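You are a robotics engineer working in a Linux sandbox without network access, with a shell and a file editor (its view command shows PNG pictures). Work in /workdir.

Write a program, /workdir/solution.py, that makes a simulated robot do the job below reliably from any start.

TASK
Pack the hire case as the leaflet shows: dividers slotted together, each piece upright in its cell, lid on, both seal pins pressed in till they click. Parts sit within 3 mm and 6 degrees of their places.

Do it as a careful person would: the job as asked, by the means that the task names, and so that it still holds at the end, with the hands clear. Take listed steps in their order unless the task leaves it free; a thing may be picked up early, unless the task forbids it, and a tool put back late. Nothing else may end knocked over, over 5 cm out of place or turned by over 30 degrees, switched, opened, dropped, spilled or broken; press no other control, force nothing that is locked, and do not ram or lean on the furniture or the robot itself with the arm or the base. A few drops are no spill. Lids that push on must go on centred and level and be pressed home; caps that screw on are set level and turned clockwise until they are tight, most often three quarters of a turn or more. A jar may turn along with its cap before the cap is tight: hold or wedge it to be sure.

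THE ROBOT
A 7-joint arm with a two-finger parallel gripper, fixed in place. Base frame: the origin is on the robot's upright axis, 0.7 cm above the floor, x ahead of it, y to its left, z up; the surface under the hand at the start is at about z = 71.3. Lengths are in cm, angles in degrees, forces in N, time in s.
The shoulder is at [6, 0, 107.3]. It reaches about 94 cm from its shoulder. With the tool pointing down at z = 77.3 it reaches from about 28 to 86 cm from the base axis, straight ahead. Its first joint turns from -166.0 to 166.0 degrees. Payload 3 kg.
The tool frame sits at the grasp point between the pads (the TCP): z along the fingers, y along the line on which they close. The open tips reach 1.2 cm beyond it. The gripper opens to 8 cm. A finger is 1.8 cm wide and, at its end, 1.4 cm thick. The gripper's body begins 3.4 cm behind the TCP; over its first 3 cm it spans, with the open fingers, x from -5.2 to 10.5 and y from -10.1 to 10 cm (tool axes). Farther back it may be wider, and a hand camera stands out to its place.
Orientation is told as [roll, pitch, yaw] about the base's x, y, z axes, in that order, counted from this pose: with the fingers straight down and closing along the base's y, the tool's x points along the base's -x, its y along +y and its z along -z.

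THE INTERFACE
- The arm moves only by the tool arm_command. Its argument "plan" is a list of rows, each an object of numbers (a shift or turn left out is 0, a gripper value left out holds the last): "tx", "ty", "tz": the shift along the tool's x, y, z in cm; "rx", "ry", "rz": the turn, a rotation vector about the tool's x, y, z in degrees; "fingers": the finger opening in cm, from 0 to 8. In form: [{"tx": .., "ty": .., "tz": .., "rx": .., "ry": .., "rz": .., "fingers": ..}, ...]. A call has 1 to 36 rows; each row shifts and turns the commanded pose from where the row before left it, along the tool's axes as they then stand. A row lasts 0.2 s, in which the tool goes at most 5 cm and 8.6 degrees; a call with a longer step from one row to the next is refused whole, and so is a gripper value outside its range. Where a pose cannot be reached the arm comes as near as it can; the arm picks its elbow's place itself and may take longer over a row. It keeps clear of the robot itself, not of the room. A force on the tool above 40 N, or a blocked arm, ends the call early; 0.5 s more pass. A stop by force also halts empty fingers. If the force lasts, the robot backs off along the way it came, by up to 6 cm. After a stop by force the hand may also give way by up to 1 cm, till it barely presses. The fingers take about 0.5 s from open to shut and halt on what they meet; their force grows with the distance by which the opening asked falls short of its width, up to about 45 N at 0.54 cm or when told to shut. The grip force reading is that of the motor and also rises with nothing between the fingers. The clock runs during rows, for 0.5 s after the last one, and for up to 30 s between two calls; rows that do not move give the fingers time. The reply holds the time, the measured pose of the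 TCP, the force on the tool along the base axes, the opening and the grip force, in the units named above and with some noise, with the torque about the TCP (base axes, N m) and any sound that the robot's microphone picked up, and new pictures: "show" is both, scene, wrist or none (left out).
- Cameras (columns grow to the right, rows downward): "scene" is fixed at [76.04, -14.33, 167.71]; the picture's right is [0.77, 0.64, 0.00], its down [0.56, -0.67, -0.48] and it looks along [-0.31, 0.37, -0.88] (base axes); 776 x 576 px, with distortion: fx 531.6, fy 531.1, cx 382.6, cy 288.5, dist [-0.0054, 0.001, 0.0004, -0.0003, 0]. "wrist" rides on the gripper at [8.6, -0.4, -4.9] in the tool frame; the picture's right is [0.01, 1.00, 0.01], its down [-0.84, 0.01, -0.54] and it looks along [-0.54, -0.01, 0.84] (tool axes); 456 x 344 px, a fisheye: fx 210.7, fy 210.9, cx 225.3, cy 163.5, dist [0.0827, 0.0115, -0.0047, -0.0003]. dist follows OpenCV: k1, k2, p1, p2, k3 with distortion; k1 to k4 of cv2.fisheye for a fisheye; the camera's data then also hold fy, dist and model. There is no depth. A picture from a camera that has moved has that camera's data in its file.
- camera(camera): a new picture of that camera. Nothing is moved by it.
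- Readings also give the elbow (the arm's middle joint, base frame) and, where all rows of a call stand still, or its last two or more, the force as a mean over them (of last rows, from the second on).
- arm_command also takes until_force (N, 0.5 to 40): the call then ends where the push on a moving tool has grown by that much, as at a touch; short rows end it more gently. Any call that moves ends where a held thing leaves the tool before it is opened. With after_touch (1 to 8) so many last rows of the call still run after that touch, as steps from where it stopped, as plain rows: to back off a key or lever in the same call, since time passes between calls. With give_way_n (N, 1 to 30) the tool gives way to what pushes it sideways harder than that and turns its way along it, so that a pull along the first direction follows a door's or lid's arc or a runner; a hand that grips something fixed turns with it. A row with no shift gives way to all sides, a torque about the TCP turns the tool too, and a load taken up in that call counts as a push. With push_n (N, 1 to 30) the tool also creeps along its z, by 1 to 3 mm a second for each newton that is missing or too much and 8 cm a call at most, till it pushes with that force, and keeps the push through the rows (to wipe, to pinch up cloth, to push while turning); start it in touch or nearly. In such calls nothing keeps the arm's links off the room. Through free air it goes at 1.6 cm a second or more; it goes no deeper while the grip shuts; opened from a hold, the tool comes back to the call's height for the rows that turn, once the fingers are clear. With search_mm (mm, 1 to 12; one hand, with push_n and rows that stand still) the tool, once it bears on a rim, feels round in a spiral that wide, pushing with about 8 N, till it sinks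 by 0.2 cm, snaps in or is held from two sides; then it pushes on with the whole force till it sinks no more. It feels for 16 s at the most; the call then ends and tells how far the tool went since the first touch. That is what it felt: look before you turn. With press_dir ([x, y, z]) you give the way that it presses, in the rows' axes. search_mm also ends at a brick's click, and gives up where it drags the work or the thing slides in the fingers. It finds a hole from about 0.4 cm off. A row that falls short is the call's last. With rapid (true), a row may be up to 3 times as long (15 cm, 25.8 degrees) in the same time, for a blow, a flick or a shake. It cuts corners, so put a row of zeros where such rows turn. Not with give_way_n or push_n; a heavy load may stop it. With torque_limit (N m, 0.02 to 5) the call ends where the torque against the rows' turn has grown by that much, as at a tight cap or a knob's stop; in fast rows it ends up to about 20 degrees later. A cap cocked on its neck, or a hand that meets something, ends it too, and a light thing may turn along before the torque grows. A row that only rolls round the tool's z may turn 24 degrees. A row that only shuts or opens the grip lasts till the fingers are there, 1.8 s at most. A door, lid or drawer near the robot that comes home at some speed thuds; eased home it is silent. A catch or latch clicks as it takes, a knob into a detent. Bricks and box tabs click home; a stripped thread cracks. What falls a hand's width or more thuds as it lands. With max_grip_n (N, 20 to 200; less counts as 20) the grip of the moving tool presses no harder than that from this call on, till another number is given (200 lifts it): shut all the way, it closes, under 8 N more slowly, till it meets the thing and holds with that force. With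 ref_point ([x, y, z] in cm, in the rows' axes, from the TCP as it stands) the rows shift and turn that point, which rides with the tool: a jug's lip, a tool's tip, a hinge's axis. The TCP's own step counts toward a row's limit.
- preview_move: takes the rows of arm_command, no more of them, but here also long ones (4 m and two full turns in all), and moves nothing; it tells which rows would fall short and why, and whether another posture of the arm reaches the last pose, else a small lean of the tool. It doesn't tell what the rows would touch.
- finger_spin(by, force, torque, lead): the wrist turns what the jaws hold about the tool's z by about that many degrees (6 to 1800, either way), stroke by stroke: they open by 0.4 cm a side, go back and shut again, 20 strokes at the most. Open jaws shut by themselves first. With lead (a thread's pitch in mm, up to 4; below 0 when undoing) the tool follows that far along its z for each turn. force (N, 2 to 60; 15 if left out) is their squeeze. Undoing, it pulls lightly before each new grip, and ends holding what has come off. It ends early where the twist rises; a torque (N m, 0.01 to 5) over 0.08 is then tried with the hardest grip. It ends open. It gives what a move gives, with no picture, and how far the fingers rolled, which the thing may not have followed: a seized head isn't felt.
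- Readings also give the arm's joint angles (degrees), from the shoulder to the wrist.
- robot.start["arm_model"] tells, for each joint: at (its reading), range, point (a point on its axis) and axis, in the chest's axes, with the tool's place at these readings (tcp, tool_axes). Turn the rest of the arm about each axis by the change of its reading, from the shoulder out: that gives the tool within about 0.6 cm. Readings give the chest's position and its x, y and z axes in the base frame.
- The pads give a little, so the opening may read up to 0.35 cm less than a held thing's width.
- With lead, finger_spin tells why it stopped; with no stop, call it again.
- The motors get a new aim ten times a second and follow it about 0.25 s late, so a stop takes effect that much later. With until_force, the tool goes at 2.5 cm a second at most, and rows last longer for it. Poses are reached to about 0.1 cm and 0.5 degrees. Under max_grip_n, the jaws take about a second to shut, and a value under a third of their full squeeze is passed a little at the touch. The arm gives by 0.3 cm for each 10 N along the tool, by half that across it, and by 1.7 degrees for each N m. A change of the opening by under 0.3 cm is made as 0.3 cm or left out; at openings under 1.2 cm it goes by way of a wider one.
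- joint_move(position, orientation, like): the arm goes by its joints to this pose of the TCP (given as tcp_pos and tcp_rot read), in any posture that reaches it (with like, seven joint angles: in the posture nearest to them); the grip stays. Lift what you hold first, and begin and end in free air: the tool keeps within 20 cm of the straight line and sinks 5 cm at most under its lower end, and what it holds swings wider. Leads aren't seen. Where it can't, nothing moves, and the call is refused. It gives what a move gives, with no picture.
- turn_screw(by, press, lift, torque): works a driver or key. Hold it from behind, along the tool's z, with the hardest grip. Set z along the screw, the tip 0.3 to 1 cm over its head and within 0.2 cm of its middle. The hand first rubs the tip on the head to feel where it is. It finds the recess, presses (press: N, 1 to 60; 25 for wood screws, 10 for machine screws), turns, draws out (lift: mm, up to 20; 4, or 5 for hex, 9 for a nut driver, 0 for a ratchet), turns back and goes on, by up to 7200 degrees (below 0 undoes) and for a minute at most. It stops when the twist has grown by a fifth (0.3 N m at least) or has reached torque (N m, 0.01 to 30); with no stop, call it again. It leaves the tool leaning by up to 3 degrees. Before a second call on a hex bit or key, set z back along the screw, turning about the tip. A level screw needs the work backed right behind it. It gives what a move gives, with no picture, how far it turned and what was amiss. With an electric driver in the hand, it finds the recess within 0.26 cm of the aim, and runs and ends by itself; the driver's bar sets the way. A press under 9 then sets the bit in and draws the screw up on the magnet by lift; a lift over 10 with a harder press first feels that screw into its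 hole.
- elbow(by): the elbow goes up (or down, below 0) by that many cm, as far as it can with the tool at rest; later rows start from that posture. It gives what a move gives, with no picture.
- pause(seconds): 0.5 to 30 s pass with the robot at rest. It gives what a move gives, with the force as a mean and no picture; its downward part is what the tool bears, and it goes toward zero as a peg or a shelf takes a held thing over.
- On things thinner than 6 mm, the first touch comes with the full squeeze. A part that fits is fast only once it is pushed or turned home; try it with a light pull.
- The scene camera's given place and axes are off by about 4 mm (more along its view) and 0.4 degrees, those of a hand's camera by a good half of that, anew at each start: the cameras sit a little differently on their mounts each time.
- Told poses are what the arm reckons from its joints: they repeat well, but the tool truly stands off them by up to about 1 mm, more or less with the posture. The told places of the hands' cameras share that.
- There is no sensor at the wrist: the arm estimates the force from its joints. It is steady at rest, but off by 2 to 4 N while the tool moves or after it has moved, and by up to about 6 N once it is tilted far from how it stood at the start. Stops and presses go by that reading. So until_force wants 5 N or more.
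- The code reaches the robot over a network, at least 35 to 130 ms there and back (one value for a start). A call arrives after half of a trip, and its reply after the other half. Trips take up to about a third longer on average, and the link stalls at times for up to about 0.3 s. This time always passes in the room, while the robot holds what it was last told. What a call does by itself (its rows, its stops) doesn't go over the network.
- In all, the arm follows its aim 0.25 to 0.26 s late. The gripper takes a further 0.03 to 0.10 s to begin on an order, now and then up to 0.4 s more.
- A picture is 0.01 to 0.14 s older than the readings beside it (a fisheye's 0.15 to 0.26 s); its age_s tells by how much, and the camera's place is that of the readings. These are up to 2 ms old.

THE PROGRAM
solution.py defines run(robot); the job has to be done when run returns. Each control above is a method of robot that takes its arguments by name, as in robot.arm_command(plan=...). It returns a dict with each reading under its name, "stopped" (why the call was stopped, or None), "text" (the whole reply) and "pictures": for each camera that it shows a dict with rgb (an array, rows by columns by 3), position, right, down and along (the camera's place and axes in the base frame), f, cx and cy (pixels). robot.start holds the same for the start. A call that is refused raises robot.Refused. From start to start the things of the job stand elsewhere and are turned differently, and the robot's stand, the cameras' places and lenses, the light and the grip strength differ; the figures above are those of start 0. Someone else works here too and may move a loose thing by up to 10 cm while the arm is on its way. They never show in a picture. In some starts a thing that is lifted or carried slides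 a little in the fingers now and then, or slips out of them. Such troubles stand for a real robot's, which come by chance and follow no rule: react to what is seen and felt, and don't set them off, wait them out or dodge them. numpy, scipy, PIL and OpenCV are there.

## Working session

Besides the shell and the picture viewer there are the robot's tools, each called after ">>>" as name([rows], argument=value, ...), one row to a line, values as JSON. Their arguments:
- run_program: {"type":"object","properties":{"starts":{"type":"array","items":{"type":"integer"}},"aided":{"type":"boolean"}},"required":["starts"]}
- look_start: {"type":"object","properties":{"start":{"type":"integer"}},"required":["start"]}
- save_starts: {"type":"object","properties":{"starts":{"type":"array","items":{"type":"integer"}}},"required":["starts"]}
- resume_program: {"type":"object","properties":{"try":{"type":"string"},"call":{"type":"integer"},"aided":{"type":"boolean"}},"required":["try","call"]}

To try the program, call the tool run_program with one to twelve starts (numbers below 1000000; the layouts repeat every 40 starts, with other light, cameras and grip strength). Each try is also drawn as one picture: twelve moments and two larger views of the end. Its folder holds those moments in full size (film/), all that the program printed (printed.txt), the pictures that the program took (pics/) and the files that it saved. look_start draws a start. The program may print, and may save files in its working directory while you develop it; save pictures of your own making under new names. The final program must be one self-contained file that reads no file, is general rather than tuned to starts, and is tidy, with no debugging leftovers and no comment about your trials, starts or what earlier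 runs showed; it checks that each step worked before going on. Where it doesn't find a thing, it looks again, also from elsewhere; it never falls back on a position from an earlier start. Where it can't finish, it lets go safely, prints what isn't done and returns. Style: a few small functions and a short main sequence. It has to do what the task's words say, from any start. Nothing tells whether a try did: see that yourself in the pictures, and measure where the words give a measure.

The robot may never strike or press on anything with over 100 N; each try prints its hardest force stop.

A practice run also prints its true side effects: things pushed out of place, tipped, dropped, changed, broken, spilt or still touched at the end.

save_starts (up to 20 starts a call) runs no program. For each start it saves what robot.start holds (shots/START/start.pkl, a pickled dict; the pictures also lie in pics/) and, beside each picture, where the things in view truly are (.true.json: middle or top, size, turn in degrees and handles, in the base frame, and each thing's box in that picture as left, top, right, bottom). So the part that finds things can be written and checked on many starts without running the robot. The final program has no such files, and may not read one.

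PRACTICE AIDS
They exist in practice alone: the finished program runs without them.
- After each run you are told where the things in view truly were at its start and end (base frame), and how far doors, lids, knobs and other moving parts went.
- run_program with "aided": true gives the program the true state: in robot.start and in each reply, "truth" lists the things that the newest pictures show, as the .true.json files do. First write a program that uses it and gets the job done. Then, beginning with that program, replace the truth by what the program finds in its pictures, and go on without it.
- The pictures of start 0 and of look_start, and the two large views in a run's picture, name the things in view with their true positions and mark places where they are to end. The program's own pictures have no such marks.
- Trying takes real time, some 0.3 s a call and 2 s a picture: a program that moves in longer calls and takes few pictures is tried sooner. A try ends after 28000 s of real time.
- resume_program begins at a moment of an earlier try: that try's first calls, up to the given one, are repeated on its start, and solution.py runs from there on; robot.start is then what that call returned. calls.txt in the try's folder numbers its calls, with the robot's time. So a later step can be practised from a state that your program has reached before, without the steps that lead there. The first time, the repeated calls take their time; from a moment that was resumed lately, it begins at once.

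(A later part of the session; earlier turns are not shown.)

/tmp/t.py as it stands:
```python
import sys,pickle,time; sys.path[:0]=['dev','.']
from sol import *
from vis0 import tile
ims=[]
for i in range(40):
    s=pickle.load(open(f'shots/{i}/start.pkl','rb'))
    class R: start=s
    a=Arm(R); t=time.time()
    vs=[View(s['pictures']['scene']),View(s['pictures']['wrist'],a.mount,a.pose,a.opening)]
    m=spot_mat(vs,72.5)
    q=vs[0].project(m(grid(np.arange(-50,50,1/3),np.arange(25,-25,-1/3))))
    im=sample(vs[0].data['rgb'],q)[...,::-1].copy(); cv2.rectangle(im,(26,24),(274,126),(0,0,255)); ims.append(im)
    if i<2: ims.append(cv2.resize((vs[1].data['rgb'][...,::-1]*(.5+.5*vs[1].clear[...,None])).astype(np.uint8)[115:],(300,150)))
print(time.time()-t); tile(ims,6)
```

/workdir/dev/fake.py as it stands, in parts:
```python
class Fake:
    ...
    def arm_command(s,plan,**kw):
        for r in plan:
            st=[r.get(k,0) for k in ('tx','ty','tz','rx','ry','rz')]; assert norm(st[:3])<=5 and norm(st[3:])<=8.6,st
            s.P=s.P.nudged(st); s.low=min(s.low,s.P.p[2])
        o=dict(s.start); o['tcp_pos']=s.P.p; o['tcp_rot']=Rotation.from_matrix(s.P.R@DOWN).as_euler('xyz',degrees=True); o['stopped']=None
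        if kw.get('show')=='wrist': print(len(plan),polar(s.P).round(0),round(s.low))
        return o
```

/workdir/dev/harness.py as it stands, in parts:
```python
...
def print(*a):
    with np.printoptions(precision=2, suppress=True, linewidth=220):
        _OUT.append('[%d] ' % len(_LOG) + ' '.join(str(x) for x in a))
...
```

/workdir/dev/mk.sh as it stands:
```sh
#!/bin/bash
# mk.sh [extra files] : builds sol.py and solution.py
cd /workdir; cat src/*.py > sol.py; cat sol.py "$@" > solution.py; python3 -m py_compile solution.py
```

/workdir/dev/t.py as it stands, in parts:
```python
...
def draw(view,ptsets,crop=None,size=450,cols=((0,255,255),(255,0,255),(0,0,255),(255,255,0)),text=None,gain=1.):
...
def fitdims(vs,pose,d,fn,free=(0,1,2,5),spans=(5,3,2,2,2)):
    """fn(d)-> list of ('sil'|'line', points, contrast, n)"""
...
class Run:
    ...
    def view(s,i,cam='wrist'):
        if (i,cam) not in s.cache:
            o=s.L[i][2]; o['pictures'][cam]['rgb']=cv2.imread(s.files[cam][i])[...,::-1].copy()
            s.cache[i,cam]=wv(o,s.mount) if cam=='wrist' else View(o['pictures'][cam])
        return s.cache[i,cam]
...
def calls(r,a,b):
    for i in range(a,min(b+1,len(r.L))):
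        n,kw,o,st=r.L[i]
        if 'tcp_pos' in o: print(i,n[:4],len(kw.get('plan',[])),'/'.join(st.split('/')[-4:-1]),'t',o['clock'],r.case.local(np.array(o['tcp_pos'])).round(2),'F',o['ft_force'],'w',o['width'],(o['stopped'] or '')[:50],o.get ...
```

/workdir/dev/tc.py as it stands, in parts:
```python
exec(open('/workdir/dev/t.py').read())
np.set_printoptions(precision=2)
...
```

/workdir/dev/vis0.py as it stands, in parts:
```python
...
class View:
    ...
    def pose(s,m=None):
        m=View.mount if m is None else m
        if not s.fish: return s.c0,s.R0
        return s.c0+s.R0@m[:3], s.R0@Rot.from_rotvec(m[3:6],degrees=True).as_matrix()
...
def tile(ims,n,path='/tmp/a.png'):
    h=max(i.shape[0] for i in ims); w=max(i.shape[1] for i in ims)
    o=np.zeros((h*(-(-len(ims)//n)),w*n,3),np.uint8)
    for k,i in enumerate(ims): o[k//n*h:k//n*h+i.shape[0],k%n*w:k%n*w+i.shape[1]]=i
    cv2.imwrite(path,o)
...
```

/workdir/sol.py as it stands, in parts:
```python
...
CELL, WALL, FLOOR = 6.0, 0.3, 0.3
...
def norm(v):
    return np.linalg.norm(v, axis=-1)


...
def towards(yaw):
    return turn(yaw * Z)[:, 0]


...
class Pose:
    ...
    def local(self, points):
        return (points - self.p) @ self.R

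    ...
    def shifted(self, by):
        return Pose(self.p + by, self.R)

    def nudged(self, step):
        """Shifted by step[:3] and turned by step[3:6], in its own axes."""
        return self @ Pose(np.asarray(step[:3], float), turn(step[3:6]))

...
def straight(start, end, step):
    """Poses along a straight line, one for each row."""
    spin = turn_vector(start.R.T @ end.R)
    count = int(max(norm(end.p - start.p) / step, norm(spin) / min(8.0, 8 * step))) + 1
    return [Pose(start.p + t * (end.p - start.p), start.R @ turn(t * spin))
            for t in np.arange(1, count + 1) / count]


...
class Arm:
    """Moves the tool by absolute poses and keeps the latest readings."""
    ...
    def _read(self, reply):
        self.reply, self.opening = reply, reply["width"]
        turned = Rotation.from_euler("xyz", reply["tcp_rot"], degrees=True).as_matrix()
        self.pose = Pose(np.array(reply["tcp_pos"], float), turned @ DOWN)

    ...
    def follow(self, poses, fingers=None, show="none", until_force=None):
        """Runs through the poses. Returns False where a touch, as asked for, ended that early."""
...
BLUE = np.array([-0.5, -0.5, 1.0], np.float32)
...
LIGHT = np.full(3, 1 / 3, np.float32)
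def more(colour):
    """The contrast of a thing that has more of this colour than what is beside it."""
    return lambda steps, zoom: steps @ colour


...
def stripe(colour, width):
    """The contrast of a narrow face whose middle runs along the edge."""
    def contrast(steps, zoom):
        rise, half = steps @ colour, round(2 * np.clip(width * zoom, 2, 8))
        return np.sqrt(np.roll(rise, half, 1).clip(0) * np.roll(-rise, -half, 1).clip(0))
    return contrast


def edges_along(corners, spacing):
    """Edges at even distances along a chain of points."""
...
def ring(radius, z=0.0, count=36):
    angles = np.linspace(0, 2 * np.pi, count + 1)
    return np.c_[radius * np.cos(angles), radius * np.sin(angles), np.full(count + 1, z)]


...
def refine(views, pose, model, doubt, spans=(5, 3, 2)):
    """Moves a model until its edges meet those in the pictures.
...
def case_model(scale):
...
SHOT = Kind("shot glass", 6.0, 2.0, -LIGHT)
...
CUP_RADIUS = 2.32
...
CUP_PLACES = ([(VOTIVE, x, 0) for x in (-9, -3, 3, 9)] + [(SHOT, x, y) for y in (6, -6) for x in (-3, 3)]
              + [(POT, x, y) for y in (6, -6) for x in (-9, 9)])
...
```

View /workdir/runs/012_start0/film.png

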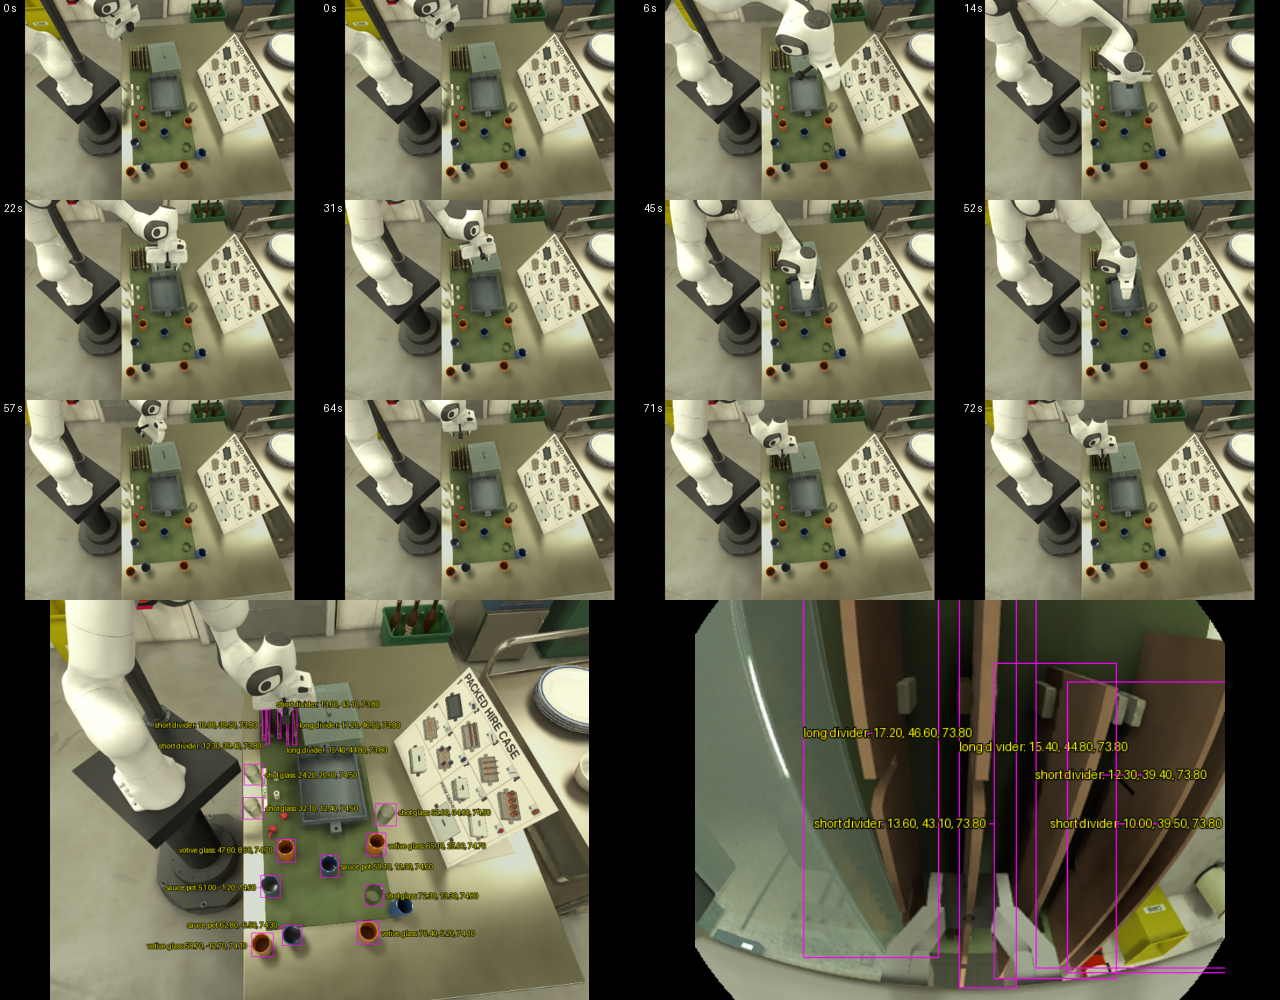

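```bash
cd /workdir && cat > dev/x4.py <<'E'
def run(robot):
    robot.start=robot.arm_command(plan=[{'tx':0}],show='wrist')
    arm=Arm(robot); base=arm.pose
    def step(f,n=3,**kw):
        o=robot.arm_command(plan=[{'tz':.004*(-1)**i,'fingers':f} for i in range(n)],until_force=5,**kw); arm._read(o)
        return '%.2f/%.0fN%s'%(o['width'],o['grasp_force'],' STOP '+o['stopped'][11:75] if o['stopped'] else '')
    for x,y in ((0,0),(0,.1),(0,-.1),(.15,0),(-.15,0),(3,0),(3,.1),(3,-.1),(3,.18),(3,-.18)):
        arm.follow(straight(arm.aim,base.nudged([x,y,0,0,0,0]),.5))
        print(x,y,base.local(arm.pose.p),step(.35),step(.03),step(0),step(.7),arm.reply['ft_force'])
E
dev/mk.sh dev/x4.py dev/harness.py
```

```text
(no output)
```

>>> resume_program(try="012_start0", call=23)

```text
start 0: the program ran to its end; ended at 131 s after 51 calls; force stops 0; side effects: none; picture: runs/013_start0/film.png
truly, at the start (base frame, cm): long divider middle [15.4, 44.8, 73.8], turned 135.0 degrees; long divider middle [17.2, 46.6, 73.8], turned 135.0 degrees; short divider middle [10.0, 39.5, 73.8], turned 135.0 degrees; short divider middle [12.3, 39.4, 73.8], turned 135.0 degrees; short divider middle [13.6, 43.1, 73.8], turned 135.0 degrees; shot glass middle [24.2, 20.6, 74.5], turned -178.0 degrees; shot glass middle [32.1, 12.3, 74.5], turned 31.0 degrees; shot glass middle [72.3, 13.3, 74.8], turned 153.0 degrees; shot glass middle [62.0, 34.0, 74.5], turned 35.0 degrees; votive glass middle [58.7, -12.7, 74.1], turned -154.0 degrees; votive glass middle [76.4, 5.2, 74.1], turned -153.0 degrees; votive glass middle [65.1, 25.0, 74.7], turned -31.0 degrees; votive glass middle [47.6, 8.6, 74.7], turned 37.0 degrees; sauce pot middle [51.0,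 -1.2, 74.6], turned 104.0 degrees; sauce pot middle [62.8, -6.5, 74.3], turned 109.0 degrees; sauce pot middle [59.1, 12.3, 74.6], turned 93.0 degrees
truly, at the end (base frame, cm): long divider middle [15.3, 44.8, 73.8], turned 135.0 degrees; long divider middle [17.1, 46.6, 73.8], turned 135.0 degrees; short divider middle [10.0, 39.5, 73.8], turned 135.0 degrees; short divider middle [12.3, 39.4, 73.8], turned 135.0 degrees; short divider middle [13.6, 43.1, 73.8], turned 135.0 degrees; shot glass middle [24.2, 20.5, 74.5], turned -177.0 degrees; shot glass middle [32.1, 12.3, 74.5], turned 32.0 degrees; shot glass middle [72.3, 13.3, 74.8], turned 153.0 degrees; shot glass middle [62.0, 34.0, 74.5], turned 35.0 degrees; votive glass middle [58.7, -12.7, 74.1], turned -154.0 degrees; votive glass middle [76.4, 5.2, 74.1], turned -153.0 degrees; votive glass middle [65.1, 25.0, 74.7], turned -31.0 degrees; votive glass middle [47.6, 8.6, 74.7], turned 37.0 degrees; sauce pot middle [51.0, -1.2, 74.6], turned 104.0 degrees; sauce pot middle [62.8, -6.5, 74.3], turned 109.0 degrees; sauce pot middle [59.1, 12.3, 74.6], turned 93.0 degrees
cpu 0 calls 52 pics 1
```

```bash
cd /workdir && cat runs/013*/out.txt; tail -3 runs/012_start0/calls.txt | cut -c1-200; python3 - <<'E'
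exec(open('dev/t.py').read())
r=Run('012_start1'); calls(r,328,345)
ims=[draw(r.view(i),[],None,600,text=i) for i in r.idx if 328<=i<=342]
r=Run('012_start3'); calls(r,188,195)
for i in (188,191,192,193,194,195,196):
    print(i,[(r.case.local(np.array(t['centre'])).round(1).tolist(),t['tilt']) for t in r.L[i][2].get('truth',[]) if 'shot' in t['name']])
tile(ims,2)
E
```

```text
[7] 0 0 [0. 0. 0.] 0.38/0N 0.23/45N 0.23/45N 0.67/0N [-0.7, 1.6, 0.8]
[12] 0 0.1 [ 0.02  0.09 -0.04] 0.43/0N 0.23/44N 0.23/45N 0.67/0N [1.5, 1.8, 0.5]
[17] 0 -0.1 [ 0.01 -0.04  0.08] 0.43/0N 0.29/45N 0.29/45N 0.75/0N [-0.3, 0.9, 1.6]
[22] 0.15 0 [ 0.13 -0.04 -0.  ] 0.32/0N 0.29/45N 0.29/45N 0.75/0N [0.6, 0.9, 0.3]
[27] -0.15 0 [-0.13  0.03 -0.02] 0.38/0N 0.29/45N 0.29/45N 0.75/0N [1.0, 0.6, 0.6]
[32] 3 0 [2.99 0.02 0.  ] 0.29/0N 0.29/45N 0.29/45N 0.75/0N [0.7, 0.2, 0.4]
[37] 3 0.1 [3.01 0.11 0.01] 0.32/1N 0.29/45N 0.29/45N 0.75/0N [-0.2, 1.4, 0.2]
[42] 3 -0.1 [ 3.04 -0.13 -0.01] 0.32/2N 0.29/45N 0.29/45N 0.75/0N [-1.7, -1.5, 1.0]
[47] 3 0.18 [3.   0.14 0.01] 0.32/1N 0.23/45N 0.23/44N 0.64/0N [0.9, 0.7, 0.0]
[52] 3 -0.18 [ 2.97 -0.17 -0.03] 0.38/2N 0.23/45N STOP row 2: the force on the tool changed by as much as was asked; th 0.23/45N 0.64/0N [-0.8, 0.9, 0.1]
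cpu 0 calls 52 pics 1
22 68.5 s arm_command
23 70.5 s arm_command
24 71.6 s arm_command
328 arm_ 17 persist/stand_pin/look_from t 733.3 [27.57 -5.38  6.86] F [0.4, 2.1, 2.0] w 4.96   P
329 arm_ 7 take/lower/feel t 735.3 [27.59 -5.38  3.8 ] F [1.3, 1.1, 3.0] w 4.96   
330 arm_ 7 take/lower/feel t 737.3 [27.69 -5.48  1.72] F [0.9, 1.5, 2.9] w 4.96   
331 arm_ 3 stand_pin/take/grip t 738.6 [27.69 -5.48  1.73] F [0.9, 1.5, 2.9] w 1.89   
332 arm_ 5 persist/stand_pin/shift t 740.2 [27.71 -5.55  4.83] F [0.2, 0.6, 1.0] w 1.89   
334 arm_ 32 persist/stand_pin/look_from t 747.3 [-14.94  -0.12  14.42] F [1.1, 2.4, 2.3] w 1.89   P
335 arm_ 11 stand_pin/lower/feel t 750.1 [-14.88  -0.11   9.41] F [1.8, 0.9, 2.5] w 1.89   
336 arm_ 7 stand_pin/lower/feel t 752.1 [-14.8    0.04   7.45] F [-0.1, 0.4, 3.1] w 1.89   
337 arm_ 12 stand_pin/sink/feel t 754.4 [-14.82  -0.03   6.42] F [-0.2, 0.8, 3.3] w 1.89 stopped in row 9: the force on the tool changed by  
338 arm_ 1 seal_case/persist/stand_pin t 755.1 [-14.82  -0.03   6.42] F [0.0, 0.8, 2.9] w 1.89   P
339 arm_ 3 stand_pin/release/grip t 756.5 [-14.83  -0.02   6.42] F [0.0, 1.1, 2.6] w 4.0   
340 arm_ 5 stand_pin/release/shift t 758.1 [-14.68  -0.04   9.4 ] F [1.3, 2.3, 1.7] w 4.0   
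341 arm_ 34 seal_case/press_pin/look_from t 765.4 [-14.4    0.13  12.35] F [1.5, 1.0, 1.0] w 0.0   P
342 arm_ 6 press_pin/lower/feel t 767.2 [-14.39   0.16   9.56] F [-0.5, 0.9, 1.6] w 0.0   
343 arm_ 7 press_pin/lower/feel t 769.1 [-14.22   0.03   7.47] F [0.0, 1.8, 2.1] w 0.0   
344 arm_ 18 press_pin/sink/feel t 773.3 [-14.3    0.09   4.95] F [0.8, 1.6, 1.1] w 0.0   
345 arm_ 6 seal_case/press_pin/shift t 775.1 [-14.23   0.06   9.02] F [-0.2, 2.7, 0.1] w 0.0   
188 arm_ 14 pack_cup/take_cup/look_from t 414.4 [20.92 -1.49 12.98] F [1.1, 0.3, 1.4] w 7.37   P
189 arm_ 11 take/lower/feel t 417.2 [20.79 -1.51  7.74] F [1.3, 0.6, 0.5] w 7.37   
190 arm_ 7 take/lower/feel t 419.2 [20.64 -1.54  5.69] F [0.6, 0.3, 0.3] w 7.37   
191 arm_ 3 take_cup/take/grip t 420.6 [20.63 -1.54  5.7 ] F [0.7, 0.4, 0.3] w 4.56   
192 arm_ 3 persist/pack_cup/shift t 421.7 [20.63 -1.54  7.69] F [-0.4, 1.1, -0.7] w 4.56   
194 arm_ 12 persist/pack_cup/look_from t 423.1 [18.84 -0.38 14.97] F [0.9, -0.9, 0.7] w 0.0 stopped in row 4: the held thing left the tool; th  P
195 arm_ 13 survey_cups/look_at/look_from t 426.8 [-10.   -13.45  18.19] F [0.7, 2.0, -0.4] w 8.02   P
188 [([19.2, -15.2, 3.0], 0), ([20.7, -1.5, 3.0], 0), ([38.2, -17.2, 3.0], 0), ([-3.2, 6.3, 3.4], 0)]
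191 [([19.2, -15.2, 3.0], 0), ([20.6, -1.5, 3.0], 0), ([38.2, -17.2, 3.0], 0), ([-3.2, 6.3, 3.4], 0)]
192 [([19.2, -15.2, 3.0], 0), ([20.7, -1.5, 5.0], 0), ([38.2, -17.2, 3.0], 0), ([-3.2, 6.3, 3.4], 0)]
193 [([19.2, -15.2, 3.0], 0), ([20.7, -1.5, 5.0], 0), ([38.2, -17.2, 3.0], 0), ([-3.2, 6.3, 3.4], 0)]
194 [([19.2, -15.2, 3.0], 0), ([20.5, -1.6, 3.0], 0), ([38.2, -17.2, 3.0], 0), ([-3.2, 6.3, 3.4], 0)]
195 [([19.2, -15.2, 3.0], 0), ([20.5, -1.6, 3.0], 0), ([38.2, -17.2, 3.0], 0), ([-3.2, 6.3, 3.4], 0)]
196 [([19.2, -15.2, 3.0], 0), ([20.5, -1.6, 3.0], 0), ([38.2, -17.2, 3.0], 0), ([-3.2, 6.3, 3.4], 0)]
```

View /tmp/a.png

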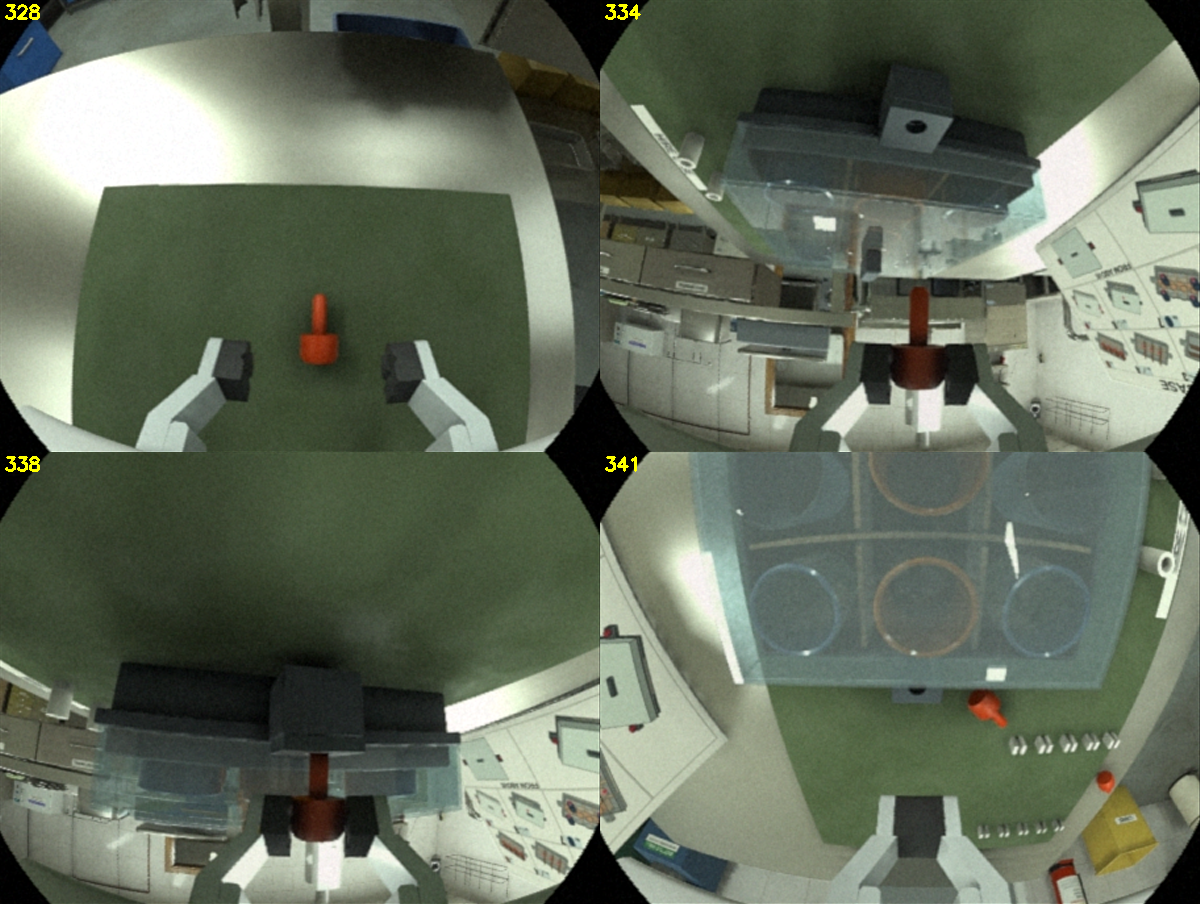

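```bash
cd /workdir
cat > dev/tv.py <<'E'
exec(open('/workdir/dev/t.py').read())
np.set_printoptions(precision=2)
def mouth_model(kind,scale):
    outer=scale*edges_along(ring(CUP_RADIUS-.02,kind.height-.06),.3); rim=scale*edges_along(ring(CUP_RADIUS-.17,kind.height-.06),.3)
    if kind is SHOT: return lambda v,p:[(outer,more(LIGHT+BLUE))]
    return lambda v,p:[(outer,more(kind.colour+LIGHT/2)),(rim,stripe(LIGHT,.3))]
E={}; ims=[]
for path in sys.argv[1:]:
    r=Run(path); s=r.scale; case=r.case.shifted(-.1*Z)
    idx=[i for i in r.idx if r.L[i][3].endswith('pack_cup/look_at/look_from/follow')]
    case=refine([r.view(i) for i in idx],case,case_model(s),(.3,.3,0,0,0,1)).pose
    D=[t['centre'] for t in r.L[idx[-1]][2]['truth'] if 'div' in t['name']]
    for n,(i,(kind,x,y)) in enumerate(zip(idx,CUP_PLACES)):
        v=r.view(i); c=refine([v],case,case_model(s),(.3,.3,0,0,0,1)); P=c.pose.nudged([x*s,y*s,.4*s,0,0,0]); P0=case.nudged([x*s,y*s,.4*s,0,0,0])
        f=refine([v],P,mouth_model(kind,s),(.4,.4),(9,5,3,2))
        g=[refine([v],P.nudged([*.5*towards(a),0,0,0]),mouth_model(kind,s),(.4,.4),(9,5,3,2)) for a in (0,45,135,200,290)]
        t=min(r.L[i][2]['truth'],key=lambda t:norm(P([0,0,3])-t['centre']))
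        e=(f.pose.p-t['centre'])[:2]
        # an empty cell
        k2,x2,y2=CUP_PLACES[min(n+1,11)]; h=refine([v],c.pose.nudged([x2*s,y2*s,.4*s,0,0,0]),mouth_model(k2,s),(.4,.4),(9,5,3,2))
        E.setdefault((path,kind.name[:2]),[]).append(np.r_[e,P.local(f.pose.p)[:2],(P.p-P0.p)[:2],f.support,max(norm(q.pose.p-f.pose.p) for q in g),h.support*(n<11),c.support])
for k,e in E.items(): e=np.array(e); print(k,'vs truth',e[:,:2].mean(0),e[:,:2].std(0),'off',norm(e[:,2:4]),'case err',norm(e[:,4:6]).max().round(2),'su',e[:,6].min().round(2),'basin',e[:,7].max().round(2),'empty',e[:,8].max().round(2),'case su',e[:,9].min().round(2))
E
python3 dev/tv.py 011_start2 012_start1 012_start3 012_start4; grep -h "caught\|  down" runs/012_start[134]/out.txt | cut -c1-40 | awk '{printf "%s | ", $0} NR%4==0{print ""}' | cut -c1-200 | head -20
```

```text
('011_start2', 'vo') vs truth [ 0.02 -0.02] [0.02 0.03] off [0.01 0.19 0.09 0.11] case err 0.06 su 0.47 basin 0.0 empty 0.29 case su 0.63
('011_start2', 'sh') vs truth [ 0.02 -0.03] [0.03 0.02] off [0.15 0.09 0.17 0.06] case err 0.13 su 0.88 basin 0.73 empty 0.38 case su 0.57
('011_start2', 'sa') vs truth [-1.06 -1.  ] [1.95 1.64] off [0.04 0.11 0.07 0.01] case err 0.05 su 0.52 basin 0.0 empty 0.27 case su 0.5
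('012_start1', 'vo') vs truth [0.03 0.02] [0.01 0.02] off [0.13 0.25 0.18 0.14] case err 0.06 su 0.51 basin 0.93 empty 0.37 case su 0.64
('012_start1', 'sh') vs truth [0.03 0.03] [0.02 0.03] off [0.06 0.08 0.11 0.1 ] case err 0.1 su 0.79 basin 0.74 empty 0.42 case su 0.67
('012_start1', 'sa') vs truth [0.98 1.13] [1.67 1.96] off [0.12 0.21 0.11 0.13] case err 0.04 su 0.52 basin 0.86 empty 0.48 case su 0.56
('012_start3', 'vo') vs truth [0.02 0.01] [0.02 0.04] off [0.06 0.17 0.13 0.16] case err 0.08 su 0.53 basin 0.01 empty 0.28 case su 0.71
('012_start3', 'sh') vs truth [ 0.01 -0.02] [0.04 0.04] off [0.09 0.1  0.18 0.12] case err 0.12 su 0.96 basin 0.0 empty 0.31 case su 0.6
('012_start3', 'sa') vs truth [1.08 1.08] [1.87 1.91] off [0.06 0.19 0.11 0.17] case err 0.11 su 0.54 basin 0.0 empty 0.3 case su 0.5
('012_start4', 'vo') vs truth [-0.    0.03] [0.02 0.03] off [0.08 0.06 0.11 0.05] case err 0.08 su 0.51 basin 0.0 empty 0.2 case su 0.67
('012_start4', 'sh') vs truth [-0.04  0.03] [0.02 0.02] off [0.04 0.04 0.06 0.1 ] case err 0.07 su 0.88 basin 0.68 empty 0.4 case su 0.59
('012_start4', 'sa') vs truth [0.94 1.1 ] [1.7  1.86] off [0.14 0.06 0.05 0.21] case err 0.05 su 0.49 basin 0.01 empty 0.3 case su 0.46
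[35]   down [-0.02  0.01  0.08] [ 0.1  - | [53]   down [-0.01  0.    0.06] [ 0.1  - | [71]   down [-0.08 -0.08  0.07] [ 0.     | [89]   down [-0.03 -0.02  0.07] [-0.     | 
[107]   down [-0.01 -0.04  0.06] [ 0.    | [128]   down [-0.06  0.06 -0.06] [61.6   | [142]   down [ 0.03  0.06 -0.08] [56.68  | [156]   down [-0.01  0.06  0.1 ] [51.82  | 
[170]   down [-0.02  0.    0.03] [ 46.72 | [184]   down [-0.05  0.05  0.04] [56.16  | [198]   down [0.01 0.16 0.09] [51.57 72. | [212]   down [-0.11  0.02  0.08] [57.41  | 
[226]   down [-0.03  0.02  0.06] [ 52.   | [240]   down [-0.12  0.03  0.05] [60.7   | [254]   down [-0.07  0.15  0.09] [46.96  | [268]   down [-0.09  0.06  0.08] [62.74  | 
[282]   down [-0.08  0.01  0.04] [46.47  | [306]   down [ 0.07 -0.01 -0.08] [-0.    | [338]   down [-0.09  0.1   1.56] [-0.2,  | [35]   down [ 0.06 -0.02  0.08] [ 0.1  - | 
[53]   down [ 0.01 -0.03  0.09] [ 0.1    | [71]   down [-0.02  0.05  0.08] [ 0.1    | [89]   down [-0.05 -0.01  0.07] [-0.2    | [107]   down [-0.02  0.02  0.1 ] [ 0.1   | 
[128]   down [ 0.   -0.03  0.07] [58.49  | [142]   down [0.02 0.05 0.1 ] [51.86 52. | [156]   down [0.01 0.06 0.08] [45.07 51. | [170]   down [0.03 0.01 0.08] [38.27 52. | 
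[184]   down [0.06 0.07 0.09] [51.2  58. | [212]   down [-0.04  0.06  0.07] [45.    | [226]   down [-0.04 -0.01  0.09] [52.59  | [240]   down [-0.02 -0.02  0.1 ] [44.97  | 
[254]   down [-0.05 -0.02  0.09] [57.22  | [268]   down [-0.02  0.05  0.05] [39.    | [282]   down [0.03 0.02 0.09] [60.18 46. | [296]   down [0.02 0.02 0.07] [37.25 46. | 
[320]   down [-0.04  0.   -0.08] [ 0.1   | [35]   down [-0.04  0.03  0.09] [ 0.2  - | [53]   down [-0.07  0.02  0.07] [ 0.1  - | [71]   down [ 0.   -0.03  0.11] [-0.1  - | 
[89]   down [0.02 0.02 1.58] [ 0.    0.2 | [107]   down [-0.01 -0.    0.06] [ 0.    | [128]   down [ 0.08 -0.01  0.05] [58.65  | [142]   down [-0.02  0.    0.1 ] [53.59  | 
[156]   down [-0.03 -0.06  0.09] [48.42  | [170]   down [ 0.   -0.02 -0.09] [ 43.09 | [184]   down [-0.07  0.06  0.07] [52.97  | [198]   down [ 0.01 -0.03  0.08] [48.21  | 
[212]   down [-0.04  0.05  0.07] [54.33  | [226]   down [-0.08  0.    0.04] [48.7   | [240]   down [-0.14  0.02  0.04] [57.72  | [254]   down [-0.09 -0.    0.09] [43.41  | 
[268]   down [-0.12  0.07  0.1 ] [59.9   | [282]   down [-0.15 -0.06  0.09] [42.87  | 
```

```bash
cd /workdir && python3 - <<'E'
exec(open('dev/t.py').read())
np.set_printoptions(precision=2)
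for path in ('011_start2','012_start1','012_start3'):
    r=Run(path); s=r.scale; case=r.case.shifted(-.1*Z)
    idx=[i for i in r.idx if r.L[i][3].endswith('pack_cup/look_at/look_from/follow')]
    out=[]
    for i,(kind,x,y) in list(zip(idx,CUP_PLACES))[1::2]:
        v=r.view(i); c=refine([v],case,case_model(s),(.3,.3,0,0,0,1)); P=c.pose.nudged([x*s,y*s,.4*s,0,0,0])
        col=LIGHT+BLUE if kind is SHOT else kind.colour+LIGHT/2
        fn=lambda d:[('line',s*ring(d[0],kind.height-.06),more(col),40),('line',s*ring(d[1],kind.height-.06),more(-LIGHT),40)]
        p,d,res,pts=fitdims([v],P,[2.3,2.0],fn,free=(0,1))
        rr=[norm(p.local(q)[:,:2]) for q in pts[0]]
        out.append('%s %s %.2f n%d/%d'%(kind.name[:2],d,res,len(rr[0]),len(rr[1])))
    print(' | '.join(out))
E
```

```text
vo [2.42 2.01] 0.15 n40/40 | vo [2.42 2.01] 0.15 n40/40 | sh [2.32 2.09] 0.16 n36/19 | sh [2.32 2.09] 0.17 n40/29 | sa [2.39 1.99] 0.10 n40/40 | sa [2.39 1.99] 0.11 n40/40
vo [2.4  1.99] 0.20 n40/40 | vo [2.4  2.01] 0.19 n40/40 | sh [2.32 2.09] 0.29 n35/34 | sh [2.32 2.09] 0.25 n40/26 | sa [2.39 1.99] 0.18 n40/40 | sa [2.4  1.99] 0.11 n40/40
vo [2.43 2.  ] 0.20 n40/40 | vo [2.41 2.  ] 0.18 n40/40 | sh [2.32 2.07] 0.17 n38/23 | sh [2.32 2.08] 0.20 n40/20 | sa [2.39 2.  ] 0.13 n40/40 | sa [2.39 1.99] 0.11 n40/40
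```

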